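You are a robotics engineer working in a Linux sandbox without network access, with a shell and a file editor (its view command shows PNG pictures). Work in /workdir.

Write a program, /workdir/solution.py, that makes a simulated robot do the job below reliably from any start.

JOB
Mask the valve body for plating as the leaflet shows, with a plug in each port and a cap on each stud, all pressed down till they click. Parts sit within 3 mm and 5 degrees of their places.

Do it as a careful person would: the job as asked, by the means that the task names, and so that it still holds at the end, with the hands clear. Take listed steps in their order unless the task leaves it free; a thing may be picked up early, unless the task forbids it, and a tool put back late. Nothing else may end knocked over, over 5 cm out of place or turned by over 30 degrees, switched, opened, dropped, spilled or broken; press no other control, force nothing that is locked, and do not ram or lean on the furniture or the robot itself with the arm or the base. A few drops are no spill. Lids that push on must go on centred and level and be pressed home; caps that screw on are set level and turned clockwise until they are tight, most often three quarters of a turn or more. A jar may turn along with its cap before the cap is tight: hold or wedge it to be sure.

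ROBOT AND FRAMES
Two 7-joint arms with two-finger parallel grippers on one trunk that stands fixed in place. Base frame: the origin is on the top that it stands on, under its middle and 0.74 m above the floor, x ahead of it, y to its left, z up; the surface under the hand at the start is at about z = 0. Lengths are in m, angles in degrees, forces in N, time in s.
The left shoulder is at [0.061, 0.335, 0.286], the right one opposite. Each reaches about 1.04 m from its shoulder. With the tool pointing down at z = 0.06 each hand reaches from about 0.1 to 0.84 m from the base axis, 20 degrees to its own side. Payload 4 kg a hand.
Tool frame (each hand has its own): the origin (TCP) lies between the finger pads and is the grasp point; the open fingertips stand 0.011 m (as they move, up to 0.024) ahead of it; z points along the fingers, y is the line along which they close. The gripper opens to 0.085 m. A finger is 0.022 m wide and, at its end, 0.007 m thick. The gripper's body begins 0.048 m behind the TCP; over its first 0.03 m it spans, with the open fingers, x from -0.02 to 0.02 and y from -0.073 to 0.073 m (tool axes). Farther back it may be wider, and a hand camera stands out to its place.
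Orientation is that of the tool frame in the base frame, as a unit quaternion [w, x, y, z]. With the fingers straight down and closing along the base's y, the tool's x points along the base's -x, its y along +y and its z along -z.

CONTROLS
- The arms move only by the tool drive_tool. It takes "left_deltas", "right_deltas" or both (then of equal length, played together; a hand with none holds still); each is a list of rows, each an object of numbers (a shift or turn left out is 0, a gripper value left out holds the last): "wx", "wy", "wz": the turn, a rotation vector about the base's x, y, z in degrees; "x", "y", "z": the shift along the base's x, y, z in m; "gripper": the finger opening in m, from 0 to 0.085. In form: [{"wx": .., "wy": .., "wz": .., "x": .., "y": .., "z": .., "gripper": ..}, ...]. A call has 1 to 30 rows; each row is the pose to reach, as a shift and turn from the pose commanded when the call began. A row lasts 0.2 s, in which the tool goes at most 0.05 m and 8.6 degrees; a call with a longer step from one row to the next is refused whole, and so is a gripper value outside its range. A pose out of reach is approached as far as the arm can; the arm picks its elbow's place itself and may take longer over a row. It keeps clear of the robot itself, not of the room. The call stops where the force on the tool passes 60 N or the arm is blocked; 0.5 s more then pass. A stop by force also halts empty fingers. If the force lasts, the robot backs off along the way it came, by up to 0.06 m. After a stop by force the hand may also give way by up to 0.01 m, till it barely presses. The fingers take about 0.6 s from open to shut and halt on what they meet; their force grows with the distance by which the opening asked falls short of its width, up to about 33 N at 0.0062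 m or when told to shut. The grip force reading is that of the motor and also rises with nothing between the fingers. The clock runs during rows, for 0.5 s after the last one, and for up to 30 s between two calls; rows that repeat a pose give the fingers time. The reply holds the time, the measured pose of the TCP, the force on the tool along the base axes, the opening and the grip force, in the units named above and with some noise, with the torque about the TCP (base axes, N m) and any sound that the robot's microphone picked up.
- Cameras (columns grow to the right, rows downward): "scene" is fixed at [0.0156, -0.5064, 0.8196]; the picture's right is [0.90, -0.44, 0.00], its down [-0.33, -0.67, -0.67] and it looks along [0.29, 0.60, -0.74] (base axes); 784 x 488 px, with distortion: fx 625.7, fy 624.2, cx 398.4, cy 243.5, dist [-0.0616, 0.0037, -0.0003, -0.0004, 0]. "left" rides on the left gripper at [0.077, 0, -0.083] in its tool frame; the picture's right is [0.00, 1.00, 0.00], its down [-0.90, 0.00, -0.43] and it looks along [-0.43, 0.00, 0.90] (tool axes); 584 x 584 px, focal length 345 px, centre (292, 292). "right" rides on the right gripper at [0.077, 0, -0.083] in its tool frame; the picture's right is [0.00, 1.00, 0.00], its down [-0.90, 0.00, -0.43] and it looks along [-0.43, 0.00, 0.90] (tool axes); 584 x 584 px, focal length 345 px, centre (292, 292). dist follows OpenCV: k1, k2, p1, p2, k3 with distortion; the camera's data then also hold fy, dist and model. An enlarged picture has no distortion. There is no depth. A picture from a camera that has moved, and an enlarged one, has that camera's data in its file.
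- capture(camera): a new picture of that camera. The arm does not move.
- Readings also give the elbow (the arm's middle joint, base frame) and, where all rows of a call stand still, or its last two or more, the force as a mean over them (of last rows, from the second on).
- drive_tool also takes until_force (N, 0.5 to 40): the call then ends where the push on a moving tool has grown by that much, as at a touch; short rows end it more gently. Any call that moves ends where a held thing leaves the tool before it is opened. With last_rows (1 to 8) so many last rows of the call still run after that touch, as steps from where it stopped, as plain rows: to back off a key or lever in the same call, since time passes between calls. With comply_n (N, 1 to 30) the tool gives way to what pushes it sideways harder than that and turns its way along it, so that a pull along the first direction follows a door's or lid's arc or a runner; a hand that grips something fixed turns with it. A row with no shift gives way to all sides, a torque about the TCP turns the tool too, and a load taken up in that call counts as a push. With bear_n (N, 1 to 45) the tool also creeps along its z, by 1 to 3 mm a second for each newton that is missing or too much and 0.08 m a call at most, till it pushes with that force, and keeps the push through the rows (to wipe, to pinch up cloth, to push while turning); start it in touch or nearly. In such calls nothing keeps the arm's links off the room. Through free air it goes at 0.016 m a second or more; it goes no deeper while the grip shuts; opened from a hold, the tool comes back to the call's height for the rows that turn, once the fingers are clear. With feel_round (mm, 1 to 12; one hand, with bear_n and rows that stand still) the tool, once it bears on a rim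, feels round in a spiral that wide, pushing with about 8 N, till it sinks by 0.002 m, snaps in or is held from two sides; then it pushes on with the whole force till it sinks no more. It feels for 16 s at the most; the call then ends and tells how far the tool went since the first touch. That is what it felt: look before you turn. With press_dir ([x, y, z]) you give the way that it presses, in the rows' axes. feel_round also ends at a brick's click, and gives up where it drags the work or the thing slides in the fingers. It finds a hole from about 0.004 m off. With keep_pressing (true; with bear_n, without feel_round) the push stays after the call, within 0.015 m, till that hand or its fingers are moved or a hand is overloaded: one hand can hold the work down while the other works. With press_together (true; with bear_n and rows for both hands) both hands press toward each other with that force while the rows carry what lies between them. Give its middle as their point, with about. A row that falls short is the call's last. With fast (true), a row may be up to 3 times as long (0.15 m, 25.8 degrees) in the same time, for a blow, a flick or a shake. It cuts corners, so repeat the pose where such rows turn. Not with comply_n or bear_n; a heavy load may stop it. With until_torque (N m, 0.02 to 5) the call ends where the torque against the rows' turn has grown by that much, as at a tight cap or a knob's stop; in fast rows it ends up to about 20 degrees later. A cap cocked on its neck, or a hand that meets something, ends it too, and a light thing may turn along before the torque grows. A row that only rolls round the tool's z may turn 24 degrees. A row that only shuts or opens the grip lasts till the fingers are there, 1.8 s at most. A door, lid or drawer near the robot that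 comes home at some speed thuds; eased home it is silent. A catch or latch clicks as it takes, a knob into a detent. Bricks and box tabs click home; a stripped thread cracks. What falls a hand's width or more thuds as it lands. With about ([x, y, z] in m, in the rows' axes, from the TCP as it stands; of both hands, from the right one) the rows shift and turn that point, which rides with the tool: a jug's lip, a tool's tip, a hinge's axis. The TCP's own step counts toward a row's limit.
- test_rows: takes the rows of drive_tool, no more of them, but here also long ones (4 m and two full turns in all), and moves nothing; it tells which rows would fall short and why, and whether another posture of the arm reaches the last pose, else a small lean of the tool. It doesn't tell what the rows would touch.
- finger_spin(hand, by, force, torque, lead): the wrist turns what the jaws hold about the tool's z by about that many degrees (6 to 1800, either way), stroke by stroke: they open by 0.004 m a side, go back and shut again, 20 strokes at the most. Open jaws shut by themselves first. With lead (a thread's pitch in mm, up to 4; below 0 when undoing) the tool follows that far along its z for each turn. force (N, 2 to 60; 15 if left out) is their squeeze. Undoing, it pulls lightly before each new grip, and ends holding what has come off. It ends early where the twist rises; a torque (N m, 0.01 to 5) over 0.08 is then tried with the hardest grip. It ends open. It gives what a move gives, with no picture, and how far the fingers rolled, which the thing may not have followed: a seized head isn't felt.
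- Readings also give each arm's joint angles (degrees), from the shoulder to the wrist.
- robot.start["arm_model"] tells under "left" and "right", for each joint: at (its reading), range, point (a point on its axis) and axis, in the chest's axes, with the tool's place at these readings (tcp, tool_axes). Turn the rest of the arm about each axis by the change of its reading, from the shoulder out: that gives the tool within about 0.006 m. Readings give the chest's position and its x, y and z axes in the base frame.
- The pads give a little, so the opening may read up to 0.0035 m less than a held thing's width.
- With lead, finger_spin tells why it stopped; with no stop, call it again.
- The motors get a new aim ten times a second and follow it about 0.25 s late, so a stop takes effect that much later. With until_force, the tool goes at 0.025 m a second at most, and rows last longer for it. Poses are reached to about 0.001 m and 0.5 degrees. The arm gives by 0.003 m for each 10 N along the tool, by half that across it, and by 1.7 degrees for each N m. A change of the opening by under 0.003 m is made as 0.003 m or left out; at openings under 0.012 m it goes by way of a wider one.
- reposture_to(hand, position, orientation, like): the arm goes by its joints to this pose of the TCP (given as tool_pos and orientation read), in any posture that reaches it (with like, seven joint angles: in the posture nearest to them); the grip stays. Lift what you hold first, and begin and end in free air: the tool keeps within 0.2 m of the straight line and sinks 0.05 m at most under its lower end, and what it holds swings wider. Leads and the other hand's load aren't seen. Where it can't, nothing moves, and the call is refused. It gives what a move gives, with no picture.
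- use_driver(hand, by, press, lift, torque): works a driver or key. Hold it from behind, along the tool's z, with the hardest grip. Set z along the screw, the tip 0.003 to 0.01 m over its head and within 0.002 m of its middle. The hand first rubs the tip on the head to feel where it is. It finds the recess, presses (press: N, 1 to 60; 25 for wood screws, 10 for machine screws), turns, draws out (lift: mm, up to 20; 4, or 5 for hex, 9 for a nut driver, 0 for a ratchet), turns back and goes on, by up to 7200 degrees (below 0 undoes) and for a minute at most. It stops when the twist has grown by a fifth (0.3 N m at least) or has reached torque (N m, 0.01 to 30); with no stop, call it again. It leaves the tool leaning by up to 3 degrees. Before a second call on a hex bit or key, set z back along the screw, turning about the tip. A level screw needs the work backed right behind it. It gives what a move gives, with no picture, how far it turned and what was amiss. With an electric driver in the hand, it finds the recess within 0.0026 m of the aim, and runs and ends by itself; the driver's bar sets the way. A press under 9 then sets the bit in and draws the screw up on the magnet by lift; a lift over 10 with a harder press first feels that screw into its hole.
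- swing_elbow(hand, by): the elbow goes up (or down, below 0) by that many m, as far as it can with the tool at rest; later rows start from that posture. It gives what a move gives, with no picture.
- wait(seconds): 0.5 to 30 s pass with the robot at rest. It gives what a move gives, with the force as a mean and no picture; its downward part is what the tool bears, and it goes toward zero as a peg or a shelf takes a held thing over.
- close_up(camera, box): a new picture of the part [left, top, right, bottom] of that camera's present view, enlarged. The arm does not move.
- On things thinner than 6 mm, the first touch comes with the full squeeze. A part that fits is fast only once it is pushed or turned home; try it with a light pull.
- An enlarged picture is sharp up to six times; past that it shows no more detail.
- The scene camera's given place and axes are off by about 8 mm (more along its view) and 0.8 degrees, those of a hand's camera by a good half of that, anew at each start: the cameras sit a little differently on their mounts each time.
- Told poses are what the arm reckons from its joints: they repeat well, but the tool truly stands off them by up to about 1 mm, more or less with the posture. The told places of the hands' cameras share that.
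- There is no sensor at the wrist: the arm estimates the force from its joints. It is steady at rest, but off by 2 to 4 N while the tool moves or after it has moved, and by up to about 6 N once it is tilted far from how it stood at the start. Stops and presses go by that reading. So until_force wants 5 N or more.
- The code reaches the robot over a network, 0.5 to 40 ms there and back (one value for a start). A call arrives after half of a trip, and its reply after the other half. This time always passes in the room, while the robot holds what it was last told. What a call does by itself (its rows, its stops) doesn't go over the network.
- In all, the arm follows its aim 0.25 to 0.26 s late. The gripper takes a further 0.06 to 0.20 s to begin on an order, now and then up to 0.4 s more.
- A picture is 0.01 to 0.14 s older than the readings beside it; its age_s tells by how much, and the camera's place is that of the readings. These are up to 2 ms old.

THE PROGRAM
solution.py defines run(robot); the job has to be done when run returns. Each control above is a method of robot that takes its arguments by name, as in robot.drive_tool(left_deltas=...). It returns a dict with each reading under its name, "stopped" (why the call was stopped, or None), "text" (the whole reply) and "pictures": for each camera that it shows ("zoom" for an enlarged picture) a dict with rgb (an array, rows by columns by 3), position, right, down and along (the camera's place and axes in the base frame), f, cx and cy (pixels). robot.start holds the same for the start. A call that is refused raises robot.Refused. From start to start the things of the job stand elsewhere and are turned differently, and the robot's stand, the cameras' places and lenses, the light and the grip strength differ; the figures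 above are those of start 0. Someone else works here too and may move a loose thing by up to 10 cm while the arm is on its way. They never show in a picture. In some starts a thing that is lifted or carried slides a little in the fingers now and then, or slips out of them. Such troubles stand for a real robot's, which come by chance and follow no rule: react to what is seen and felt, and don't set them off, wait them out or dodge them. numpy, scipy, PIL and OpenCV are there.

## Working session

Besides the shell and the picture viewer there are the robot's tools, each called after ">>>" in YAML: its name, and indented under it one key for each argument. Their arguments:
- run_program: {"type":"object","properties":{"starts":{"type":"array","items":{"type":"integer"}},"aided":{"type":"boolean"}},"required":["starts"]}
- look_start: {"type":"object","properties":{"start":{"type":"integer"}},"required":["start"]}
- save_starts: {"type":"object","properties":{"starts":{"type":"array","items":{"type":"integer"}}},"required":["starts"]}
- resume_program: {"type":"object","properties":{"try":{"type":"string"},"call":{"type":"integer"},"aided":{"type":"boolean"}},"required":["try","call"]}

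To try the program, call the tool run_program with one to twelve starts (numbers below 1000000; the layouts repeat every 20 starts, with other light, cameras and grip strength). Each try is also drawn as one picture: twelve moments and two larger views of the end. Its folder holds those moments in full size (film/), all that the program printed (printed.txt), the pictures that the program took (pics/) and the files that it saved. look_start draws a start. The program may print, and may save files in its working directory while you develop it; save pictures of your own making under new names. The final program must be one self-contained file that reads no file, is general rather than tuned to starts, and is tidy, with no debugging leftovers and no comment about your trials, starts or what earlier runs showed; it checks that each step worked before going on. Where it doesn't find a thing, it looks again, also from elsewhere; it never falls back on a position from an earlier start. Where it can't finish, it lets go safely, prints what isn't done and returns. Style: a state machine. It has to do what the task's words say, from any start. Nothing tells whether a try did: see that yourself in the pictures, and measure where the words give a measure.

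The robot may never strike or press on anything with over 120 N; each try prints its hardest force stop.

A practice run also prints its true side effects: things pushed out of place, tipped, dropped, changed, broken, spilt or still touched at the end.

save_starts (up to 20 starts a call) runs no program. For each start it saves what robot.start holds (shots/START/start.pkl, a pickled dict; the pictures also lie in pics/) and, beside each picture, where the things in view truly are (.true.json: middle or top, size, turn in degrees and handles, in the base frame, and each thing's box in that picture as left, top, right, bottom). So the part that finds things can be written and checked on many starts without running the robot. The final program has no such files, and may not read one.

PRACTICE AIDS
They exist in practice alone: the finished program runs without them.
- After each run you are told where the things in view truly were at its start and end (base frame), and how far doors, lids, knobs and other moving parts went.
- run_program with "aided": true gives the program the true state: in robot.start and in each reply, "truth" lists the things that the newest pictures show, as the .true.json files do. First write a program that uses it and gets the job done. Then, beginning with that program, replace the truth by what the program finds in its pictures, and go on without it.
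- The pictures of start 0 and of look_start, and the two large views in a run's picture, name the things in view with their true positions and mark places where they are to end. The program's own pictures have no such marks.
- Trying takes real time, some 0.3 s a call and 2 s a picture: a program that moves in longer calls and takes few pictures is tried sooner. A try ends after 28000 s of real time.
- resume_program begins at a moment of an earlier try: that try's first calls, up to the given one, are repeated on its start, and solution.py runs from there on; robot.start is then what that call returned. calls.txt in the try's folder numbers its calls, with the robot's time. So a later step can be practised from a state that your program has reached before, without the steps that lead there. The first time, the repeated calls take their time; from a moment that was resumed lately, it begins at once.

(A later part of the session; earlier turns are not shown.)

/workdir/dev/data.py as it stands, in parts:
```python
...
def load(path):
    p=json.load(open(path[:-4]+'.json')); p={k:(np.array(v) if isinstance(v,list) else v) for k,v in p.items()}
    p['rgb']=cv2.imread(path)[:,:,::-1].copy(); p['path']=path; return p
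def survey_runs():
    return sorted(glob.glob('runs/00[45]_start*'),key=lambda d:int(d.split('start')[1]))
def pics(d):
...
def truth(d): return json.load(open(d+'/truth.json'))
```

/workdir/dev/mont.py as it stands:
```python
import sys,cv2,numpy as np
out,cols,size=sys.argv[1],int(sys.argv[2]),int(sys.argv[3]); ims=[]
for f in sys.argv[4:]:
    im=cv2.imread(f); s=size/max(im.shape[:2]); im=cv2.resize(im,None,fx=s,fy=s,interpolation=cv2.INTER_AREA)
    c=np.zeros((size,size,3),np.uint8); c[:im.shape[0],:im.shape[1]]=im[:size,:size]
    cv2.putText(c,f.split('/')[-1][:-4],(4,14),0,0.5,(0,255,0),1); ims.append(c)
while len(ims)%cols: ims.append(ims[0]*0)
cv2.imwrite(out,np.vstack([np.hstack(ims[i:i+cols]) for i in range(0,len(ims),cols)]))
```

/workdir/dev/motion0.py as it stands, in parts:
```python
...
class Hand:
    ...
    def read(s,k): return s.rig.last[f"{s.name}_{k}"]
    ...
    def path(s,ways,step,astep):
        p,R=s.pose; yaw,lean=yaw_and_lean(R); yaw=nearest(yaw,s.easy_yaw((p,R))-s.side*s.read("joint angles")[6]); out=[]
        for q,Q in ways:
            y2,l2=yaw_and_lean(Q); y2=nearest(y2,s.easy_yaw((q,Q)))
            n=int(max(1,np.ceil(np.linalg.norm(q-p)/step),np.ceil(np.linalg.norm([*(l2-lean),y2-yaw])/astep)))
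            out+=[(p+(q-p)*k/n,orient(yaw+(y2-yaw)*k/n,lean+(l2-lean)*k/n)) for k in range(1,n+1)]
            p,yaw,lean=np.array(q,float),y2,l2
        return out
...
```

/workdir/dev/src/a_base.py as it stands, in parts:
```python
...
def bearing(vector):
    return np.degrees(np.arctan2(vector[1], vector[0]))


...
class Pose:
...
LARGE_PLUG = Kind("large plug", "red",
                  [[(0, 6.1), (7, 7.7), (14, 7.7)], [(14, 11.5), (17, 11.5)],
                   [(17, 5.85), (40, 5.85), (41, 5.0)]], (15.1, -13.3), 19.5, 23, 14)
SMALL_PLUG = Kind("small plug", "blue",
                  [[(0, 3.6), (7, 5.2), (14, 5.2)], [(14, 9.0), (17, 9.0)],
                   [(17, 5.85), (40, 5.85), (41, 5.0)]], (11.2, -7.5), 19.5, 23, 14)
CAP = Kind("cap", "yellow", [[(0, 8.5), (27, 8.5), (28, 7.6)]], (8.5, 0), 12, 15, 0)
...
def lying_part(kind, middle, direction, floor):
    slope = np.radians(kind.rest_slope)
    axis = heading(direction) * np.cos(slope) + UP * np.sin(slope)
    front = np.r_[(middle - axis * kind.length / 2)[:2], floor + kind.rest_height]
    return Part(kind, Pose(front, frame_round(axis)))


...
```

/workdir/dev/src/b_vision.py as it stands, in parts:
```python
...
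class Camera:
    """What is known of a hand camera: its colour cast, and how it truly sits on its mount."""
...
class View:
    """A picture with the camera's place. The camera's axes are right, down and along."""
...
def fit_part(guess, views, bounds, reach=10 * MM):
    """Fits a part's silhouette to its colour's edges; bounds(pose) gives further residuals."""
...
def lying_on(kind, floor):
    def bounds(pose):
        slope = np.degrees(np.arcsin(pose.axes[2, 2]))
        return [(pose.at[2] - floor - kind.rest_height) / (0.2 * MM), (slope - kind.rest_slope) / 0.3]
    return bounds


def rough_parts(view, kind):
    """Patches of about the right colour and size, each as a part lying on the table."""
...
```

```bash
cd /workdir && cat dev/src/b_vision.py
```

```text
# ---------------------------------------------------------------- pictures

CAMERA_MOUNT = Pose(np.array([0.077, 0.0, -0.083]), frame([-0.429, 0, 0.9033], [0, 1, 0]))
PICTURE_SIZE, FOCAL_LENGTH = 584, 345.2
# Hue range, least saturation, and a mix of red, green and blue that is zero on greys.
COLOURS = {"red": (-20, 14, 0.42, (1, -1.5, 0.5)), "blue": (205, 240, 0.42, (-0.5, -0.5, 1)),
           "yellow": (39, 62, 0.55, (-0.3, 1, -0.7)), "wood": (16, 39, 0.26, (1, 0, -1))}


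class Camera:
    """What is known of a hand camera: its colour cast, and how it truly sits on its mount."""

    def __init__(self):
        self.white = None
        self.offset = Pose(np.zeros(3), np.eye(3))


class View:
    """A picture with the camera's place. The camera's axes are right, down and along."""

    def __init__(self, picture, camera):
        self.camera = camera
        self.told = Pose(np.array(picture["position"]), frame(picture["along"], picture["right"]))
        self.focal, self.centre = picture["f"], np.array([picture["cx"], picture["cy"]])
        rgb = picture["rgb"].astype(np.float32)
        if camera.white is None:
            camera.white = np.median(rgb[60:350, 60:520], axis=(0, 1))
        self.rgb = cv2.GaussianBlur(rgb / camera.white, (0, 0), 0.7)
        self.hsv = cv2.cvtColor(self.rgb, cv2.COLOR_RGB2HSV)
        self.brightness = np.log(self.rgb.mean(axis=2) + 0.08)

    @property
    def eye(self):
        return self.told @ self.camera.offset

    @property
    def tool(self):
        return self.told @ CAMERA_MOUNT.inverse()

    def project(self, points):
        local = self.eye.inward(points)
        return self.centre + self.focal * local[..., :2] / np.maximum(local[..., 2:], 1e-3)

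    def on_level(self, pixels, height, eye=None):
        """Where the rays through these pixels meet a level plane."""
        eye = eye or self.eye
        flat = (np.asarray(pixels, float) - self.centre) / self.focal
        rays = np.concatenate([flat, np.ones_like(flat[..., :1])], axis=-1) @ eye.axes.T
        return eye.at + rays * (height - eye.at[2]) / np.minimum(rays[..., 2:], -1e-3)

    def pixel_size(self, point):
        return self.eye.inward(point)[2] / self.focal

    def shows(self, points, border=2):
        pixels = self.project(points)
        return np.all((pixels > border) & (pixels < PICTURE_SIZE - border), axis=-1)

    def mask(self, colour):
        low, high, least, _ = COLOURS[colour]
        hue, saturation, value = cv2.split(self.hsv)
        found = ((hue - low) % 360 < high - low) & (saturation > least) & (saturation * value > 0.07)
        return cv2.morphologyEx(found.astype(np.uint8), cv2.MORPH_OPEN, np.ones((3, 3), np.uint8))

    def blobs(self, colour):
        """The outer borders of this colour's patches, as pixel coordinates."""
        borders, _ = cv2.findContours(self.mask(colour), cv2.RETR_EXTERNAL, cv2.CHAIN_APPROX_NONE)
        return [border[:, 0] + 0.5 for border in borders if len(border) >= 16]

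    def sharpened(self, border, colour):
        """Moves a border's points to where the colour falls off fastest."""
        smooth = gaussian_filter1d(border, 2.0, axis=0, mode="wrap")
        tangent = np.roll(smooth, -1, axis=0) - np.roll(smooth, 1, axis=0)
        normal = tangent[:, ::-1] * [-1, 1] / (np.linalg.norm(tangent, axis=1)[:, None] + 1e-9)
        steps = np.linspace(-3, 4, 29)
        chroma = self.rgb @ np.float32(COLOURS[colour][3])
        fall = -np.gradient(sample(chroma, smooth[:, None] + steps[:, None] * normal[:, None]), axis=1)
        points = smooth + normal * peak_place(fall, steps)[:, None]
        return points[np.all((points > 4) & (points < PICTURE_SIZE - 4), axis=1)]

    def outline(self, colour, near, reach):
        """The edge points of this colour's patches that come within reach of a point."""
        pixel, radius = self.project(near), reach / self.pixel_size(near)
        points = np.vstack([np.zeros((0, 2))] + [
            self.sharpened(border, colour) for border in self.blobs(colour)
            if np.linalg.norm(border - pixel, axis=1).min() < radius])
        return points[np.linalg.norm(points - pixel, axis=1) < radius]

    def gaps(self, pixels, pieces):
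        """How many pixels each point lies outside the silhouette of these convex pieces."""
        gaps = []
        for piece in pieces:
            corners = self.project(piece)
            hull = corners[cv2.convexHull(corners.astype(np.float32), returnPoints=False)[:, 0]]
            normals = (np.roll(hull, -1, axis=0) - hull)[:, ::-1] * [1, -1]
            normals /= np.linalg.norm(normals, axis=1)[:, None] + 1e-12
            gaps.append((pixels @ normals.T - (hull * normals).sum(axis=1)).max(axis=1))
        return np.min(gaps, axis=0)

    def match(self, pixels, pieces, tolerance):
        """The share of the pieces' silhouette along which edge points were found."""
        canvas = np.zeros((PICTURE_SIZE, PICTURE_SIZE), np.uint8)
        for piece in pieces:
            corners = np.clip(self.project(piece) - 0.5, -4000, 4000)
            cv2.fillConvexPoly(canvas, cv2.convexHull(np.int32(corners * 16)), 1, shift=4)
        borders, _ = cv2.findContours(canvas, cv2.RETR_EXTERNAL, cv2.CHAIN_APPROX_NONE)
        if not borders or not len(pixels):
            return 0.0
        distances, _ = cKDTree(pixels).query(np.vstack(borders)[:, 0] + 0.5)
        return float(np.mean(distances < 1.2 + tolerance / self.pixel_size(pieces[0][0])))


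def sample(image, pixels):
    return map_coordinates(image, [pixels[..., 1] - 0.5, pixels[..., 0] - 0.5], order=1, mode="nearest")


def peak_place(profiles, steps):
    """The middle of each row's highest peak."""
    highest = steps[profiles.argmax(axis=1)][:, None]
    weights = np.maximum(profiles - 0.6 * profiles.max(axis=1)[:, None], 0) + 1e-12
    weights *= np.abs(steps - highest) < 0.25 * np.ptp(steps)
    return weights @ steps / weights.sum(axis=1)


def thinned(points, count):
    return points[::max(1, len(points) // count)]


# ---------------------------------------------------------------- finding parts

def fit_part(guess, views, bounds, reach=10 * MM):
    """Fits a part's silhouette to its colour's edges; bounds(pose) gives further residuals."""
    kind = guess.kind
    edges = [view.outline(kind.colour, guess.middle, kind.length / 2 + reach) for view in views]
    if min(len(points) for points in edges) < 12:
        return Part(kind, guess.pose, 0.0)
    used = [thinned(points, 110) for points in edges]
    half = Pose(kind.length / 2 * UP, np.eye(3))

    def placed(change):
        return guess.pose @ half @ Pose(change[:3] * MM, turn([*change[3:], 0])) @ half.inverse()

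    def residuals(change, scale):
        pose = placed(change)
        pieces = [pose.outward(piece) for piece in kind.pieces]
        return np.concatenate([bounds(pose)] + [
            soften(view.gaps(points, pieces) * view.pixel_size(pose.at), scale) * np.sqrt(60 / len(points))
            for view, points in zip(views, used)])

    change = np.zeros(5)
    for scale in (2 * MM, 0.3 * MM):
        change = least_squares(residuals, change, args=(scale,), method="lm", max_nfev=120,
                               diff_step=None, xtol=1e-4, ftol=1e-4).x
    pose = placed(change)
    pieces = [pose.outward(piece) for piece in kind.pieces]
    return Part(kind, pose, np.mean([view.match(points, pieces, 0.4 * MM)
                                     for view, points in zip(views, edges)]))


def lying_on(kind, floor):
    def bounds(pose):
        slope = np.degrees(np.arcsin(pose.axes[2, 2]))
        return [(pose.at[2] - floor - kind.rest_height) / (0.2 * MM), (slope - kind.rest_slope) / 0.3]
    return bounds


def rough_parts(view, kind):
    """Patches of about the right colour and size, each as a part lying on the table."""
    found = []
    for border in view.blobs(kind.colour):
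        ground = view.on_level(border, 10 * MM)
        middle, sides, angle = cv2.minAreaRect(np.float32(ground[:, :2] / MM))
        if 12 < max(sides) < 85 and 7 < min(sides) < 50:
            direction = angle if sides[0] > sides[1] else angle + 90
            found.append(lying_part(kind, np.r_[middle, 0] * MM, direction, 0.0))
    return found


# ---------------------------------------------------------------- finding the valve body

def level_map(view, image, height, corner, shape):
    """The image as it would lie on a level plane, at a pixel a millimetre, x down the rows."""
    grid = np.moveaxis(np.indices(shape), 0, -1) * MM + corner
    points = np.dstack([grid, np.full(shape, height)])
    return sample(image, view.project(points)), view.shows(points)


def disc_mean(image, outer, inner=-1.0):
    radii = np.linalg.norm(np.indices((41, 41)) - 20, axis=0)
    kernel = np.float32((radii <= outer) & (radii > inner))
    return cv2.filter2D(image, -1, kernel / kernel.sum())


def search_valve(view, filled):
    """The valve body's rough pose from the pattern of its ports, open or plugged, or None."""
    corner, shape = np.array([0.0, -0.48]), (500, 960)
    brightness, shown = level_map(view, view.brightness, VALVE_TOP, corner, shape)
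    saturation, _ = level_map(view, view.hsv[..., 1], VALVE_TOP, corner, shape)
    scores = []
    for site, (kind, _) in enumerate(SITES[:4]):
        if site in filled:
            coloured, _ = level_map(view, np.float32(view.mask(kind.colour)), VALVE_TOP, corner, shape)
            radius = kind.radius / MM
            score = disc_mean(coloured, radius) - disc_mean(coloured, radius + 5, radius + 1)
        else:
            radius = PORT_RADIUS[kind] / MM
            contrast = disc_mean(brightness, radius + 5, radius + 2) - disc_mean(brightness, radius - 1)
            score = np.tanh(contrast / 0.5) * (disc_mean(saturation, radius + 6, radius + 2) < 0.22)
        scores.append(np.pad(np.sqrt(np.maximum(score, 0)) * shown, 60))
    best = (0.0, None)
    for yaw in range(0, 360, 2):
        total = np.ones(shape, np.float32)
        for score, (_, place) in zip(scores, SITES):
            row, column = np.rint(60 + (turn(yaw * UP) @ place)[:2] / MM).astype(int)
            total *= score[row:row + shape[0], column:column + shape[1]]
        cell = np.unravel_index(total.argmax(), shape)
        if total[cell] > best[0]:
            best = total[cell], flat_pose(*(corner + np.array(cell) * MM), yaw, VALVE_TOP)
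    return best


def port_edge(view, valve, site, reach):
    """The pixels at which a port's dark bore ends, looked for within reach of where it should."""
    kind, place = SITES[site]
    steps = np.linspace(-reach, reach, 41)
    middle, spokes = valve.outward(place) - PORT_CHAMFER * UP, circle(36)
    points = middle + spokes[:, None] * (PORT_RADIUS[kind] + steps[:, None])
    rise = np.gradient(sample(view.brightness, view.project(points)), steps / MM, axis=1)
    edge = middle + spokes * (PORT_RADIUS[kind] + peak_place(rise, steps))[:, None]
    return view.project(edge[(rise.max(axis=1) > 0.08) & view.shows(edge)])


def port_errors(view, valve, site, pixels, eye=None):
    kind, place = SITES[site]
    points = view.on_level(pixels, valve.at[2] - PORT_CHAMFER, eye)
    return np.linalg.norm((points - valve.outward(place))[:, :2], axis=1) - PORT_RADIUS[kind]


def fit_valve(view, guess, filled):
    """Refines the valve body's pose on its open ports and seated plugs; also tells each one's match."""
    valve = guess

    def errors(pose, site, pixels):
        if site not in filled:
            return port_errors(view, pose, site, pixels)
        plug = seated_part(pose, site)
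        pieces = [plug.pose.outward(piece) for piece in plug.kind.pieces[1:]]
        return view.gaps(pixels, pieces) * view.pixel_size(pose.at)

    def edge(site, reach):
        if site not in filled:
            return port_edge(view, valve, site, reach)
        pixels = view.outline(SITES[site][0].colour, seated_part(valve, site).middle + 6 * MM * UP, 24 * MM)
        return thinned(pixels[np.abs(errors(valve, site, pixels)) < 2 * reach], 40)

    for reach in (3.5 * MM, 2 * MM, 1.5 * MM):
        edges = [edge(site, reach) for site in range(4)]
        if sum(len(pixels) for pixels in edges) < 20:
            return guess, np.zeros(4)

        def residuals(change):
            pose = valve @ flat_pose(change[0] * MM, change[1] * MM, change[2])
            return soften(np.concatenate([errors(pose, *item) for item in enumerate(edges)]), reach / 6)

        x, y, yaw = least_squares(residuals, np.zeros(3), method="lm", xtol=1e-4, ftol=1e-4).x
        valve = valve @ flat_pose(x * MM, y * MM, yaw)
    return valve, np.array([np.sum(np.abs(errors(valve, site, pixels)) < 0.7 * MM) / max(len(pixels), 36)
                            for site, pixels in enumerate(edges)])


def calibrate(camera, sightings):
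    """Finds the camera's offset that makes its views of the open ports agree.

    sightings holds each view with the valve body's pose as seen in it. Returns the valve body's
    pose and the largest typical error of a view.
    """
    start = sightings[-1][1]
    edges = [[port_edge(view, valve, site, 2 * MM) for site in range(4)] for view, valve in sightings]

    def unpack(values):
        return (Pose(values[:3] * MM, turn(values[3:6])),
                start @ flat_pose(values[6] * MM, values[7] * MM, values[8], values[9] * MM))

    def errors(values):
        offset, valve = unpack(values)
        return [np.concatenate([port_errors(view, valve, site, pixels, view.told @ offset)
                                for site, pixels in enumerate(ports)])
                for (view, _), ports in zip(sightings, edges)]

    def residuals(values, scale):
        expected = np.r_[values[:3] / 5, values[3:6] / 0.5, values[9] / 0.7]
        return np.r_[0.3 * soften(np.concatenate(errors(values)), scale), expected]

    values = np.zeros(10)
    for scale in (4 * MM, 1 * MM, 0.3 * MM):
        values = least_squares(residuals, values, args=(scale,), method="lm").x
    camera.offset, valve = unpack(values)
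    return valve, max(np.median(np.abs(each)) for each in errors(values))
```

```bash
cd /workdir && cat dev/motion0.py && cat solution.py | tail -150 && cat dev/data.py dev/ik.py
```

```text
import numpy as np, cv2, json
from scipy.spatial.transform import Rotation
SIDE={"left":1,"right":-1}
DOWN=np.diag([-1.,1,-1]); UP=np.array([0,0,1.])
CAMERA_PLACE=np.array([0.077,0,-0.083])
def turn(v): return Rotation.from_rotvec(v,degrees=True).as_matrix()
def unit(v): return np.asarray(v,float)/np.linalg.norm(v)
def frame(z,x):
    z=unit(z); x=unit(np.asarray(x,float)-z*np.dot(x,z)); return np.c_[x,np.cross(z,x),z]
def orient(yaw,lean=(0,0,0)): return turn(lean)@turn([0,0,yaw])@DOWN
def yaw_and_lean(R):
    c=np.cross(-UP,R[:,2]); s=np.linalg.norm(c)
    lean=c*np.degrees(np.arctan2(s,-R[2,2]))/max(s,1e-9)
    M=turn(-lean)@R@DOWN
    return np.degrees(np.arctan2(M[1,0],M[0,0])),lean
def nearest(a,to): return to+(a-to+180)%360-180
class Hand:
    def __init__(s,rig,name): s.rig,s.name,s.side=rig,name,SIDE[name]
    def read(s,k): return s.rig.last[f"{s.name}_{k}"]
    @property
    def pose(s):
        w,x,y,z=s.read("orientation"); return np.array(s.read("tool_pos")),Rotation.from_quat([x,y,z,w]).as_matrix()
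    def easy_yaw(s,pose):
        w=pose[0]-0.31*pose[1][:,2]-[0.06,0.333*s.side,0]
        return np.degrees(np.arctan2(w[1],w[0]))+180*s.side
    def path(s,ways,step,astep):
        p,R=s.pose; yaw,lean=yaw_and_lean(R); yaw=nearest(yaw,s.easy_yaw((p,R))-s.side*s.read("joint angles")[6]); out=[]
        for q,Q in ways:
            y2,l2=yaw_and_lean(Q); y2=nearest(y2,s.easy_yaw((q,Q)))
            n=int(max(1,np.ceil(np.linalg.norm(q-p)/step),np.ceil(np.linalg.norm([*(l2-lean),y2-yaw])/astep)))
            out+=[(p+(q-p)*k/n,orient(yaw+(y2-yaw)*k/n,lean+(l2-lean)*k/n)) for k in range(1,n+1)]
            p,yaw,lean=np.array(q,float),y2,l2
        return out
    def rows(s,poses,base=None):
        p,R=base or s.pose
        return [dict(zip(("x","y","z","wx","wy","wz"),map(float,[*(q-p),*Rotation.from_matrix(Q@R.T).as_rotvec(degrees=True)]))) for q,Q in poses]
    def test(s,*ways):
        return s.rig.robot.test_rows(**{s.name+"_deltas":s.rows(s.path(ways,0.15,30))})["text"]
    def go(s,*ways,grip=None,hold=1,**kw):
        poses=s.path(ways,0.04,7); poses+=poses[-1:]*hold; base=None
        for i in range(0,len(poses),30):
            rows=s.rows(poses[i:i+30],base)
            if grip is not None: rows[0]["gripper"]=grip
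            s.rig.last=s.rig.robot.drive_tool(**{s.name+"_deltas":rows},**kw)
            t=s.rig.last["text"]
            if s.rig.last["stopped"] or "out of reach" in t:
                print("SHORT",s.name,s.rig.last["stopped"],[l for l in t.split("\n") if "reach" in l]); return False
            base=poses[i:i+30][-1]
        return True
class Rig:
    def __init__(s,robot):
        s.robot,s.last=robot,robot.start; s.hands={n:Hand(s,n) for n in SIDE}
def proj(pic,P):
    d=np.asarray(P)-pic['position']; z=d@pic['along']
    return np.stack([pic['cx']+pic['f']*(d@pic['right'])/z,pic['cy']+pic['f']*(d@pic['down'])/z],-1)
def told(pose):
    p,R=pose; return dict(position=p+R@CAMERA_PLACE,right=R[:,1],down=R@[-0.9033,0,-0.429],along=R@[-0.429,0,0.9033],f=345.2,cx=292,cy=292)
import numpy as np, cv2, json
from scipy.spatial.transform import Rotation
SIDE={"left":1,"right":-1}
DOWN=np.diag([-1.,1,-1]); UP=np.array([0,0,1.])
CAMERA_PLACE=np.array([0.077,0,-0.083])
def turn(v): return Rotation.from_rotvec(v,degrees=True).as_matrix()
def unit(v): return np.asarray(v,float)/np.linalg.norm(v)
def frame(z,x):
    z=unit(z); x=unit(np.asarray(x,float)-z*np.dot(x,z)); return np.c_[x,np.cross(z,x),z]
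def orient(yaw,lean=(0,0,0)): return turn(lean)@turn([0,0,yaw])@DOWN
def yaw_and_lean(R):
    c=np.cross(-UP,R[:,2]); s=np.linalg.norm(c)
    lean=c*np.degrees(np.arctan2(s,-R[2,2]))/max(s,1e-9)
    M=turn(-lean)@R@DOWN
    return np.degrees(np.arctan2(M[1,0],M[0,0])),lean
def nearest(a,to): return to+(a-to+180)%360-180
class Hand:
    def __init__(s,rig,name): s.rig,s.name,s.side=rig,name,SIDE[name]
    def read(s,k): return s.rig.last[f"{s.name}_{k}"]
    @property
    def pose(s):
        w,x,y,z=s.read("orientation"); return np.array(s.read("tool_pos")),Rotation.from_quat([x,y,z,w]).as_matrix()
    def easy_yaw(s,pose):
        w=pose[0]-0.31*pose[1][:,2]-[0.06,0.333*s.side,0]
        return np.degrees(np.arctan2(w[1],w[0]))+180*s.side
    def path(s,ways,step,astep):
        p,R=s.pose; yaw,lean=yaw_and_lean(R); yaw=nearest(yaw,s.easy_yaw((p,R))-s.side*s.read("joint angles")[6]); out=[]
        for q,Q in ways:
            y2,l2=yaw_and_lean(Q); y2=nearest(y2,s.easy_yaw((q,Q)))
            n=int(max(1,np.ceil(np.linalg.norm(q-p)/step),np.ceil(np.linalg.norm([*(l2-lean),y2-yaw])/astep)))
            out+=[(p+(q-p)*k/n,orient(yaw+(y2-yaw)*k/n,lean+(l2-lean)*k/n)) for k in range(1,n+1)]
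            p,yaw,lean=np.array(q,float),y2,l2
        return out
    def rows(s,poses,base=None):
        p,R=base or s.pose
        return [dict(zip(("x","y","z","wx","wy","wz"),map(float,[*(q-p),*Rotation.from_matrix(Q@R.T).as_rotvec(degrees=True)]))) for q,Q in poses]
    def test(s,*ways):
        return s.rig.robot.test_rows(**{s.name+"_deltas":s.rows(s.path(ways,0.15,30))})["text"]
    def go(s,*ways,grip=None,hold=1,**kw):
        poses=s.path(ways,0.04,7); poses+=poses[-1:]*hold; base=None
        for i in range(0,len(poses),30):
            rows=s.rows(poses[i:i+30],base)
            if grip is not None: rows[0]["gripper"]=grip
            s.rig.last=s.rig.robot.drive_tool(**{s.name+"_deltas":rows},**kw)
            t=s.rig.last["text"]
            if s.rig.last["stopped"] or "out of reach" in t:
                print("SHORT",s.name,s.rig.last["stopped"],[l for l in t.split("\n") if "reach" in l]); return False
            base=poses[i:i+30][-1]
        return True
class Rig:
    def __init__(s,robot):
        s.robot,s.last=robot,robot.start; s.hands={n:Hand(s,n) for n in SIDE}
def proj(pic,P):
    d=np.asarray(P)-pic['position']; z=d@pic['along']
    return np.stack([pic['cx']+pic['f']*(d@pic['right'])/z,pic['cy']+pic['f']*(d@pic['down'])/z],-1)
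def told(pose):
    p,R=pose; return dict(position=p+R@CAMERA_PLACE,right=R[:,1],down=R@[-0.9033,0,-0.429],along=R@[-0.429,0,0.9033],f=345.2,cx=292,cy=292)
def run(robot):
    rig=Rig(robot); L,Rr=rig.hands["left"],rig.hands["right"]; log=open('log.txt','w')
    truth={t['name']:t for t in robot.start['truth']}
    V=np.array(truth['valve body']['centre']); V[2]=0.042
    def st(h,tag): print(tag,h.name,'t',rig.last['t'],'p',h.read('tool_pos'),'q',h.read('joint angles'),'elbow',h.read('elbow'),file=log,flush=True)
    def park(h): 
        p=np.array([0.22,h.side*0.62,0.36]); R=orient(h.easy_yaw((p,DOWN)))
        h.go((p,R)); st(h,'park')
        if abs(h.read('joint angles')[2])>15:
            x,y,z,w=Rotation.from_matrix(R).as_quat()
            try: rig.last=robot.reposture_to(hand=h.name,position=list(map(float,p)),orientation=list(map(float,(w,x,y,z))),like=[-60,0,0,93,0,87,0])
            except robot.Refused as e: print('REFUSED',e)
            st(h,'reposture')
    order=sorted(rig.hands.values(),key=lambda h:-h.side*h.pose[0][1])
    for h in order:
        p,R=h.pose; h.go((np.array([min(p[0],0.42),p[1],0.36]),R)); park(h)
    allt={}
    for h in order:
        for cam in ([0.33,0.15*h.side,0.45],[0.13,0.19*h.side,0.42]):
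            R=orient(0,[0,25.4,0]); h.go((np.array(cam)-R@CAMERA_PLACE,R)); st(h,'survey')
            r=robot.capture(camera=h.name)
            for t in r['truth']: allt[(t['name'],tuple(t['centre']))]=t
        mid=h.easy_yaw((V,DOWN))
        for dy,tilt,dist in [(-90,25,0.2),(-90,0,0.2),(0,0,0.25),(90,0,0.2)]:
            for extra in (0,0.04,0.08):
                yaw=mid+h.side*dy
                R=turn([0,0,yaw])@turn([0,tilt,0])@DOWN
                ray=R@unit([-0.3 if tilt==0 else -0.4,0,0.95]); pose=(V-ray*(dist+extra)-R@CAMERA_PLACE,R)
                t=h.test(pose)
                if t=='every row is in reach': break
                print('TEST',h.name,dy,extra,t[:330],file=log)
            else: continue
            h.go(pose); st(h,f'cal{dy}')
            w=150*0.2/(dist+extra); u=np.clip(proj(told(h.pose),V),w,584-w)
            robot.close_up(camera=h.name,box=[int(b) for b in (u[0]-w,u[1]-w,u[0]+w,u[1]+w)])
        park(h)
    json.dump(list(allt.values()),open('truth.json','w'))
import glob, json, os, numpy as np, cv2
def load(path):
    p=json.load(open(path[:-4]+'.json')); p={k:(np.array(v) if isinstance(v,list) else v) for k,v in p.items()}
    p['rgb']=cv2.imread(path)[:,:,::-1].copy(); p['path']=path; return p
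def survey_runs():
    return sorted(glob.glob('runs/00[45]_start*'),key=lambda d:int(d.split('start')[1]))
def pics(d):
    out=[]; hand=None
    for f in sorted(glob.glob(d+'/pics/*.png')):
        n=os.path.basename(f)[:-4]
        if n.startswith('000'): continue
        kind=n.split('_')[1]
        if kind!='zoom': hand=kind
        out.append((hand,kind=='zoom',load(f)))
    return out
def truth(d): return json.load(open(d+'/truth.json'))
import sys; sys.path.insert(0,'dev')
from lib0 import *
from scipy.optimize import least_squares
np.set_printoptions(precision=3,suppress=True,linewidth=170)
st=pickle.load(open('shots/0/start.pkl','rb')); CH=np.array(st['chest position'])
def fk(h,q):
    m=st['arm_model'][h]; R=np.eye(3); t=np.zeros(3); pts=[]; axs=[]
    for a,p,d in zip(m['axis'],m['point'],np.radians(np.array(q)-m['at'])):
        a=np.array(a);p=np.array(p); pts.append(R@p+t+CH); axs.append(R@a)
        K=np.array([[0,-a[2],a[1]],[a[2],0,-a[0]],[-a[1],a[0],0]]); Ri=np.eye(3)+np.sin(d)*K+(1-np.cos(d))*K@K
        t=t+R@(p-Ri@p); R=R@Ri
    return R@m['tcp']+t+CH,R@np.array(m['tool_axes']).T,np.array(pts),np.array(axs)
def ik(h,p,R,q0,j3=-80):
    q=np.array(q0,float)
    for it in range(60):
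        P,Q,pts,axs=fk(h,q); e=np.r_[p-P,0.3*Rot.from_matrix(R@Q.T).as_rotvec(),0.05*np.radians(j3-q[2])]
        if np.linalg.norm(e)<1e-4: break
        J=np.vstack([np.cross(axs,P-pts).T,0.3*axs.T,0.05*np.eye(7)[2]])
        d=np.linalg.solve(J.T@J+1e-5*np.eye(7),J.T@e); q+=np.degrees(d)*min(1,0.4/max(1e-9,abs(d).max()))
    q=(q+180)%360-180
    return q,np.linalg.norm(e),pts
def frame(z,x):
    z=np.array(z,float); z/=np.linalg.norm(z); x=np.array(x,float); x-=z*(x@z); x/=np.linalg.norm(x)
    return np.c_[x,np.cross(z,x),z]
if __name__=='__main__':
  out=[]
  for x in (0.27,0.33):
   for y in (-0.08,0,0.08):
    for tb in (25,45,60):
     for az in (-60,-40,-20,0,20,40):
      for lean in (-25,0,25):
        H=np.array([x,y,0.17]); W=rot([0,0,1],az)@rot([0,1,0],lean)
        zb=W@[0,np.sin(np.radians(tb)),-np.cos(np.radians(tb))]; za=W@[0,-np.cos(np.radians(tb)),-np.sin(np.radians(tb))]
        RA=frame(za,zb); RB=frame(zb,W@[-1,0,0])
        qa,ea,pa=ik('left',H-za*0.015,RA,[-10,50,-80,110,50,60,120],-85); qb,eb,pb=ik('right',H-zb*0.04,RB,[-30,50,-80,110,50,50,90],-85)
        qc,ec,pc=ik('right',H-zb*0.12,RB,qb,-85)
        m=min(min(175-abs(q[6]),(145-q[3])*2,117-abs(q[5]),abs(q[5])) for q in(qa,qb,qc))
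        if max(ea,eb,ec)<1e-3: out.append((m,x,y,tb,az,lean,qa,qb,pa[3],pb[3],pa[5],pb[5]))
  out.sort(key=lambda o:-o[0])
  for o in out[:14]: print(round(o[0]),o[1:6],o[6].round(),o[7].round(),'elb',o[8].round(2),o[9].round(2),'wr',o[10].round(2),o[11].round(2))
```

View /workdir/start0/pics/000_scene.png

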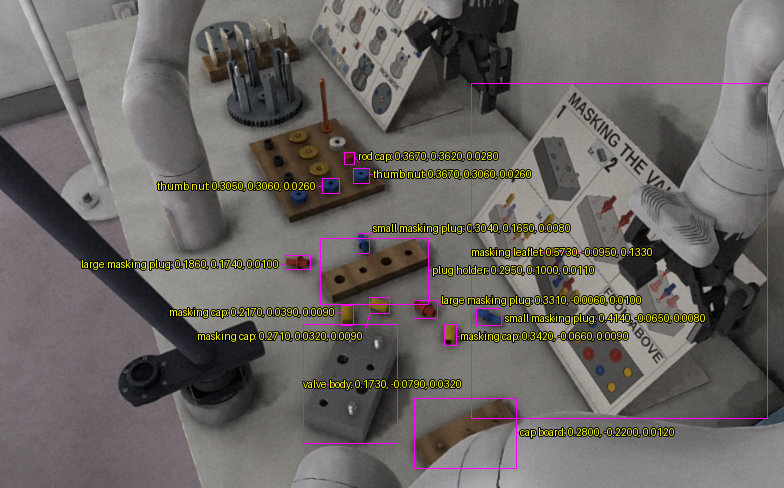

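```bash
cd /workdir && cat dev/t_cal.py && ls runs/005_start0 runs/005_start0/pics && python3 -c "
import json
for t in json.load(open('runs/005_start0/truth.json')): print({k:v for k,v in t.items() if k not in ('box',)})
"; nproc; free -g
```

```text
import sys,time; sys.path.insert(0,'dev')
from data import *
exec(open('dev/src/a_base.py').read()+open('dev/src/b_vision.py').read())
import pickle
np.set_printoptions(precision=2,suppress=True,linewidth=190)
out={}
for d in survey_runs():
    T=[t for t in truth(d) if t['name']=='valve body'][0]; P=pics(d)
    for hand in ('left','right'):
        cam=Camera(); sight=[]; txt=[]; t0=time.time()
        for h,z,p in P:
            if h!=hand: continue
            v=View(p,cam); sc,val=search_valve(v,set())
            err=np.linalg.norm(val.at[:2]-T['centre'][:2])*1e3 if val else -1
            txt.append(f'{sc:.2f}/{err:.0f}')
            if z and val:
                val,m=fit_valve(v,val,set()); sight.append((v,val)); txt[-1]+=f'/{m.min():.1f}'
        val,e=calibrate(cam,sight); out[d,hand]=(cam.white,cam.offset.at,cam.offset.axes)
        each=np.array([(fit_valve(v,val,set())[0].at-val.at)[:2] for v,_ in sight])
        print(d[9:],hand[0],' '.join(txt),'off',cam.offset.at*1e3,Rotation.from_matrix(cam.offset.axes).as_rotvec(degrees=True),'dV',(val.at-[*T['centre'][:2],VALVE_TOP])*1e3,'yaw %.1f e %.2f max %.2f'%(nearest_turn(bearing(val.axes[:,0])-T['yaw'],0),e*1e3,abs(each).max()*1e3),'%.0fs'%(time.time()-t0))
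pickle.dump(out,open('dev/cals.pkl','wb'))
runs/005_start0:
calls.txt
film
film.png
log.txt
pics
printed.txt
solution.py
truth.json

runs/005_start0/pics:
000_left.json
000_left.png
000_right.json
000_right.png
000_scene.json
000_scene.png
015_right.json
015_right.png
017_right.json
017_right.png
021_zoom.json
021_zoom.png
024_zoom.json
024_zoom.png
027_zoom.json
027_zoom.png
031_zoom.json
031_zoom.png
038_left.json
038_left.png
040_left.json
040_left.png
044_zoom.json
044_zoom.png
047_zoom.json
047_zoom.png
050_zoom.json
050_zoom.png
054_zoom.json
054_zoom.png
{'name': 'valve body', 'centre': [0.173, -0.079, 0.032], 'size': [0.15, 0.084, 0.064], 'yaw': 45.0, 'tilt': 0, 'foot_top_z': [0.0, 0.064]}
{'name': 'large masking plug', 'centre': [0.331, -0.006, 0.01], 'size': [0.023, 0.023, 0.041], 'yaw': 162.0, 'tilt': 104, 'foot_top_z': [-0.008, 0.029]}
{'name': 'large masking plug', 'centre': [0.186, 0.174, 0.01], 'size': [0.023, 0.023, 0.041], 'yaw': 136.0, 'tilt': 104, 'foot_top_z': [-0.006, 0.026]}
{'name': 'small masking plug', 'centre': [0.304, 0.165, 0.008], 'size': [0.018, 0.018, 0.041], 'yaw': 20.0, 'tilt': 97, 'foot_top_z': [-0.005, 0.022]}
{'name': 'small masking plug', 'centre': [0.414, -0.065, 0.008], 'size': [0.018, 0.018, 0.041], 'yaw': 3.0, 'tilt': 97, 'foot_top_z': [-0.005, 0.022]}
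{'name': 'masking cap', 'centre': [0.217, 0.039, 0.009], 'size': [0.017, 0.017, 0.028], 'yaw': 64.0, 'tilt': 90, 'foot_top_z': [0.0, 0.017]}
{'name': 'masking cap', 'centre': [0.342, -0.066, 0.009], 'size': [0.017, 0.017, 0.028], 'yaw': 144.0, 'tilt': 90, 'foot_top_z': [0.0, 0.018]}
{'name': 'masking cap', 'centre': [0.271, 0.032, 0.009], 'size': [0.017, 0.017, 0.028], 'yaw': 127.0, 'tilt': 90, 'foot_top_z': [0.0, 0.017]}
{'name': 'masking leaflet', 'centre': [0.573, -0.095, 0.133], 'size': [0.42, 0.193, 0.265], 'yaw': -96.0, 'tilt': 0, 'foot_top_z': [0.0, 0.265]}
{'name': 'barrel gear wheel', 'centre': [0.29, 0.64, 0.065], 'size': [0.162, 0.161, 0.131], 'yaw': -90.0, 'tilt': 0, 'foot_top_z': [0.0, 0.131]}
{'name': 'cap board', 'centre': [0.28, -0.22, 0.012], 'size': [0.05, 0.14, 0.024], 'yaw': -90.0, 'tilt': 0, 'foot_top_z': [0.0, 0.024]}
{'name': 'contact rod', 'centre': [0.367, 0.474, 0.074], 'size': [0.024, 0.024, 0.131], 'yaw': -90.0, 'tilt': 0, 'foot_top_z': [0.009, 0.14]}
{'name': 'punched panel', 'centre': [0.23, 0.81, 0.053], 'size': [0.048, 0.005, 0.09], 'yaw': -90.0, 'tilt': 0, 'foot_top_z': [0.008, 0.098]}
{'name': 'punched panel', 'centre': [0.264, 0.81, 0.053], 'size': [0.048, 0.005, 0.09], 'yaw': -90.0, 'tilt': 0, 'foot_top_z': [0.008, 0.098]}
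{'name': 'spacer', 'centre': [0.243, 0.474, 0.026], 'size': [0.018, 0.018, 0.016], 'yaw': -90.0, 'tilt': 0, 'foot_top_z': [0.018, 0.034]}
{'name': 'punched panel', 'centre': [0.298, 0.81, 0.053], 'size': [0.048, 0.005, 0.09], 'yaw': -90.0, 'tilt': 0, 'foot_top_z': [0.008, 0.098]}
{'name': 'punched panel', 'centre': [0.332, 0.81, 0.053], 'size': [0.048, 0.005, 0.09], 'yaw': -90.0, 'tilt': 0, 'foot_top_z': [0.008, 0.098]}
{'name': 'plug holder', 'centre': [0.295, 0.1, 0.011], 'size': [0.05, 0.176, 0.022], 'yaw': -90.0, 'tilt': 0, 'foot_top_z': [0.0, 0.022]}
{'name': 'thumb nut', 'centre': [0.367, 0.306, 0.026], 'size': [0.03, 0.03, 0.016], 'yaw': -90.0, 'tilt': 0, 'foot_top_z': [0.018, 0.034]}
{'name': 'thumb nut', 'centre': [0.305, 0.306, 0.026], 'size': [0.03, 0.03, 0.016], 'yaw': -90.0, 'tilt': 0, 'foot_top_z': [0.018, 0.034]}
{'name': 'thumb nut', 'centre': [0.243, 0.306, 0.026], 'size': [0.03, 0.03, 0.016], 'yaw': -90.0, 'tilt': 0, 'foot_top_z': [0.018, 0.034]}
{'name': 'rod cap', 'centre': [0.367, 0.362, 0.028], 'size': [0.019, 0.019, 0.016], 'yaw': -90.0, 'tilt': 0, 'foot_top_z': [0.02, 0.036]}
{'name': 'orange plug', 'centre': [0.29, -0.483, 0.007], 'size': [0.013, 0.013, 0.058], 'yaw': 90.0, 'tilt': 90, 'foot_top_z': [0.0, 0.013]}
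{'name': 'contact disc', 'centre': [0.305, 0.362, 0.022], 'size': [0.036, 0.036, 0.008], 'yaw': -90.0, 'tilt': 0, 'foot_top_z': [0.018, 0.026]}
{'name': 'black plug', 'centre': [0.21, -0.433, 0.007], 'size': [0.013, 0.013, 0.058], 'yaw': 90.0, 'tilt': 90, 'foot_top_z': [0.0, 0.013]}
{'name': 'spacer', 'centre': [0.243, 0.362, 0.026], 'size': [0.018, 0.018, 0.016], 'yaw': -90.0, 'tilt': 0, 'foot_top_z': [0.018, 0.034]}
{'name': 'spacer', 'centre': [0.243, 0.418, 0.026], 'size': [0.018, 0.018, 0.016], 'yaw': -90.0, 'tilt': 0, 'foot_top_z': [0.018, 0.034]}
2
               total        used        free      shared  buff/cache   available
Mem:               3           0           3           0           0           3
Swap:              0           0           0
```

```bash
cd /workdir && cat > dev/t_parts.py <<'EOF'
import sys,time; sys.path.insert(0,'dev')
from data import *
exec(open('dev/src/a_base.py').read()+open('dev/src/b_vision.py').read())
import pickle
np.set_printoptions(precision=1,suppress=True,linewidth=190)
cals=pickle.load(open('dev/cals.pkl','rb'))
NAMES={LARGE_PLUG:'large masking plug',SMALL_PLUG:'small masking plug',CAP:'masking cap'}
for d in survey_runs()[:int(sys.argv[1])]:
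    T=truth(d); P=pics(d); print(d)
    for h,z,p in P:
        if z: continue
        cam=Camera(); cam.white,a,b=cals[d,h]; cam.offset=Pose(a,b); v=View(p,cam); txt=[]; t0=time.time()
        for kind in NAMES:
            for g in rough_parts(v,kind):
                fits=[fit_part(lying_part(kind,g.middle,bearing(g.axis)+f,0),[v],lying_on(kind,0)) for f in (0,180)]
                best=max(fits,key=lambda f:f.match)
                e=min(np.linalg.norm((best.middle-t['centre'])[:2]) for t in T if t['name']==NAMES[kind])
                txt.append(f"{kind.colour[0]}{e*1e3:.0f}:{best.match:.2f}/{min(f.match for f in fits):.2f}")
        print(' ',h[0],' '.join(txt),'%.1fs'%(time.time()-t0))
EOF
python3 dev/t_parts.py 4
python3 - <<'EOF'
import json,glob,numpy as np
for s in range(20):
    T={}
    for f in glob.glob(f'/workdir/shots/{s}/**/*.true.json',recursive=True):
        J=json.load(open(f)); J=J if isinstance(J,list) else J.get('things',J)
        for t in J: T[t['name'],tuple(t['centre'])]=t
    L=[t for t in T.values() if t['name']=='masking leaflet'][0]
    a=np.radians(L['yaw']+90); n=np.array([np.cos(a),np.sin(a)])
    gaps=sorted(((np.array(L['centre'][:2])-t['centre'][:2])@n-L['size'][1]/2,t['centre'][0]) for t in T.values() if 'masking p' in t['name'] or 'masking c' in t['name'])
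    print(s,L['centre'],L['yaw'],'n',len(gaps),'gap %.3f x %.3f'%gaps[0])
EOF
```

```text
runs/005_start0
  r r234:0.35/0.29 r228:0.28/0.27 r315:0.33/0.16 r270:0.23/0.19 r452:0.60/0.54 r2:0.85/0.46 r2:0.88/0.55 b171:0.35/0.30 b134:0.32/0.26 b176:0.24/0.22 b199:0.19/0.16 b2:0.96/0.78 b2:0.79/0.58 y291:0.49/0.49 y236:0.39/0.36 y209:0.55/0.54 y205:0.53/0.49 y306:0.09/0.08 y189:0.25/0.23 y268:0.22/0.09 y1:0.77/0.77 y2:0.77/0.75 y2:0.96/0.92 1.5s
  r b3:0.97/0.78 b6:0.11/0.02 y1:0.79/0.77 y21:0.26/0.23 y2:0.95/0.95 0.3s
  l r272:0.46/0.38 r2:0.98/0.56 r2:0.93/0.42 b2:0.94/0.67 b168:0.31/0.29 b1:0.94/0.76 b144:0.32/0.29 b161:0.36/0.29 y268:0.53/0.53 y287:0.31/0.29 y222:0.45/0.44 y230:0.42/0.41 y231:0.42/0.41 y210:0.34/0.33 y216:0.22/0.17 y3:0.80/0.73 y456:0.44/0.41 y399:0.41/0.41 y337:0.41/0.40 y2:0.96/0.95 y2:0.77/0.76 1.1s
  l r278:0.65/0.41 r1:0.99/0.48 b162:0.23/0.22 b151:0.31/0.27 b1:0.95/0.77 b154:0.29/0.25 y320:0.31/0.30 y456:0.56/0.56 0.4s
runs/005_start1
  r r417:0.28/0.28 r406:0.28/0.24 r454:0.33/0.18 r417:0.21/0.19 r2:0.69/0.43 r2:1.00/0.53 b396:0.33/0.30 b383:0.25/0.24 b362:0.29/0.25 b375:0.23/0.18 b3:0.90/0.74 b3:0.95/0.69 y260:0.49/0.45 y226:0.38/0.38 y257:0.51/0.50 y278:0.26/0.24 y249:0.53/0.52 y247:0.23/0.23 y1:0.75/0.74 y2:0.95/0.95 y3:0.93/0.87 1.1s
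  r r1:1.00/0.52 b1:1.00/0.79 b2:0.96/0.58 y0:0.84/0.84 y1:0.93/0.91 0.3s
  l r293:0.51/0.37 r1:0.91/0.56 r1:0.87/0.52 b390:0.24/0.20 b357:0.25/0.25 b327:0.30/0.29 b1:0.88/0.75 b1:0.95/0.74 y281:0.52/0.52 y228:0.31/0.31 y220:0.41/0.34 y220:0.38/0.35 y236:0.00/0.00 y1:0.89/0.88 y467:0.35/0.17 y434:0.41/0.38 y377:0.35/0.35 y2:0.90/0.88 y2:0.61/0.60 0.9s
  l r1:0.98/0.52 r1:0.93/0.51 b398:0.35/0.27 b2:0.99/0.71 b1:0.92/0.69 y2:0.99/0.97 y488:0.38/0.38 y435:0.68/0.48 y7:0.36/0.27 0.5s
runs/005_start2
  r r597:0.43/0.34 r442:0.25/0.24 r430:0.24/0.22 r414:0.25/0.21 r384:0.27/0.21 r457:0.55/0.50 r3:0.76/0.55 r3:1.00/0.51 b514:0.32/0.27 b274:0.33/0.25 b277:0.28/0.22 b361:0.18/0.18 b391:0.21/0.11 b3:0.91/0.76 b2:0.79/0.67 y302:0.35/0.35 y206:0.57/0.53 y219:0.57/0.56 y94:0.26/0.13 y151:0.22/0.22 y1:0.97/0.95 y2:0.96/0.91 y0:0.81/0.81 1.2s
  r r454:0.54/0.43 r3:0.90/0.43 r2:0.89/0.43 b4:0.54/0.43 b5:0.83/0.61 y2:0.99/0.99 y1:0.63/0.60 y2:0.84/0.82 0.4s
  l r427:0.30/0.23 r314:0.44/0.36 r1:0.91/0.47 r3:0.81/0.52 b322:0.24/0.21 b113:0.28/0.27 b1:0.98/0.81 b128:0.31/0.28 b1:0.91/0.82 b160:0.31/0.28 y397:0.26/0.26 y306:0.35/0.35 y320:0.43/0.43 y166:0.41/0.39 y178:0.38/0.38 y104:0.24/0.23 y575:0.41/0.41 y515:0.39/0.38 y456:0.39/0.37 y3:0.76/0.75 1.1s
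  l r321:0.51/0.45 r1:0.99/0.43 r5:0.62/0.40 b102:0.22/0.22 b3:1.00/0.76 b112:0.32/0.29 b3:0.91/0.69 b152:0.28/0.24 y459:0.36/0.35 y5:0.91/0.90 0.5s
runs/005_start6
  l r479:0.87/0.74 r453:0.72/0.65 r324:0.25/0.19 r303:0.24/0.23 r410:0.32/0.19 r363:0.41/0.26 r206:0.17/0.14 r2:0.94/0.55 r2:0.85/0.61 b379:0.19/0.11 b308:0.61/0.44 b260:0.43/0.34 b297:0.28/0.26 b255:0.29/0.21 b172:0.22/0.18 b108:0.17/0.13 b1:1.00/0.73 b384:0.29/0.27 b356:0.32/0.29 b339:0.38/0.31 b2:0.86/0.74 y434:0.49/0.45 y410:0.51/0.42 y369:0.34/0.34 y317:0.50/0.48 y323:0.49/0.48 y487:0.38/0.38 y2:0.86/0.75 y4:0.93/0.92 y2:0.76/0.75 1.7s
  l r384:0.29/0.24 r217:0.39/0.30 r1:0.84/0.41 r1:0.99/0.56 b354:0.31/0.25 b338:0.27/0.27 b0:0.93/0.83 y308:0.23/0.22 y487:0.48/0.48 y2:0.87/0.87 y4:0.81/0.80 y3:0.96/0.94 0.6s
  r r611:0.47/0.42 b203:0.24/0.19 b2:1.00/0.80 b3:0.78/0.60 y344:0.39/0.39 y389:0.30/0.09 y2:0.93/0.88 y4:0.74/0.73 y2:0.81/0.81 0.5s
  r r595:0.57/0.51 b3:1.00/0.53 b5:0.61/0.48 y280:0.23/0.18 y393:0.44/0.44 y2:0.95/0.95 y1:0.92/0.84 y3:0.76/0.74 0.4s
0 [0.573, -0.095, 0.133] -96.0 n 7 gap 0.065 x 0.414
1 [0.566, -0.081, 0.133] -91.0 n 6 gap 0.141 x 0.331
2 [0.514, -0.09, 0.133] -99.0 n 7 gap 0.039 x 0.347
3 [0.557, -0.149, 0.133] -98.0 n 7 gap 0.083 x 0.355
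4 [0.541, -0.084, 0.133] -98.0 n 7 gap 0.052 x 0.380
5 [0.569, 0.062, 0.133] -81.0 n 7 gap 0.097 x 0.397
6 [0.501, 0.173, 0.133] -94.0 n 7 gap 0.055 x 0.334
7 [0.539, -0.047, 0.133] -91.0 n 7 gap 0.011 x 0.427
8 [0.542, 0.042, 0.133] -93.0 n 7 gap 0.060 x 0.392
9 [0.508, 0.052, 0.133] -90.0 n 7 gap 0.067 x 0.345
10 [0.555, 0.118, 0.133] -93.0 n 7 gap 0.055 x 0.407
11 [0.557, -0.054, 0.133] -88.0 n 7 gap 0.051 x 0.410
12 [0.531, -0.08, 0.133] -98.0 n 7 gap 0.061 x 0.358
13 [0.51, -0.065, 0.133] -83.0 n 7 gap 0.060 x 0.349
14 [0.579, -0.107, 0.133] -95.0 n 7 gap 0.058 x 0.418
15 [0.577, -0.038, 0.133] -81.0 n 7 gap 0.078 x 0.387
16 [0.549, 0.008, 0.133] -81.0 n 7 gap 0.088 x 0.377
17 [0.518, 0.056, 0.133] -100.0 n 7 gap 0.030 x 0.342
18 [0.566, 0.068, 0.133] -92.0 n 7 gap 0.128 x 0.336
19 [0.551, -0.106, 0.133] -85.0 n 7 gap 0.055 x 0.388
```

```bash
cd /workdir && ls runs/005_start7/pics/*.png && python3 dev/mont.py dev/a.png 3 584 $(ls runs/005_start7/pics/*_left.png runs/005_start7/pics/*_right.png | grep -v 000) $(ls runs/004_start17/pics/*_left.png | grep -v 000)
```

```text
runs/005_start7/pics/000_left.png
runs/005_start7/pics/000_right.png
runs/005_start7/pics/000_scene.png
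runs/005_start7/pics/014_right.png
runs/005_start7/pics/016_right.png
runs/005_start7/pics/020_zoom.png
runs/005_start7/pics/023_zoom.png
runs/005_start7/pics/027_zoom.png
runs/005_start7/pics/030_zoom.png
runs/005_start7/pics/038_left.png
runs/005_start7/pics/040_left.png
runs/005_start7/pics/044_zoom.png
runs/005_start7/pics/047_zoom.png
runs/005_start7/pics/051_zoom.png
runs/005_start7/pics/054_zoom.png
```

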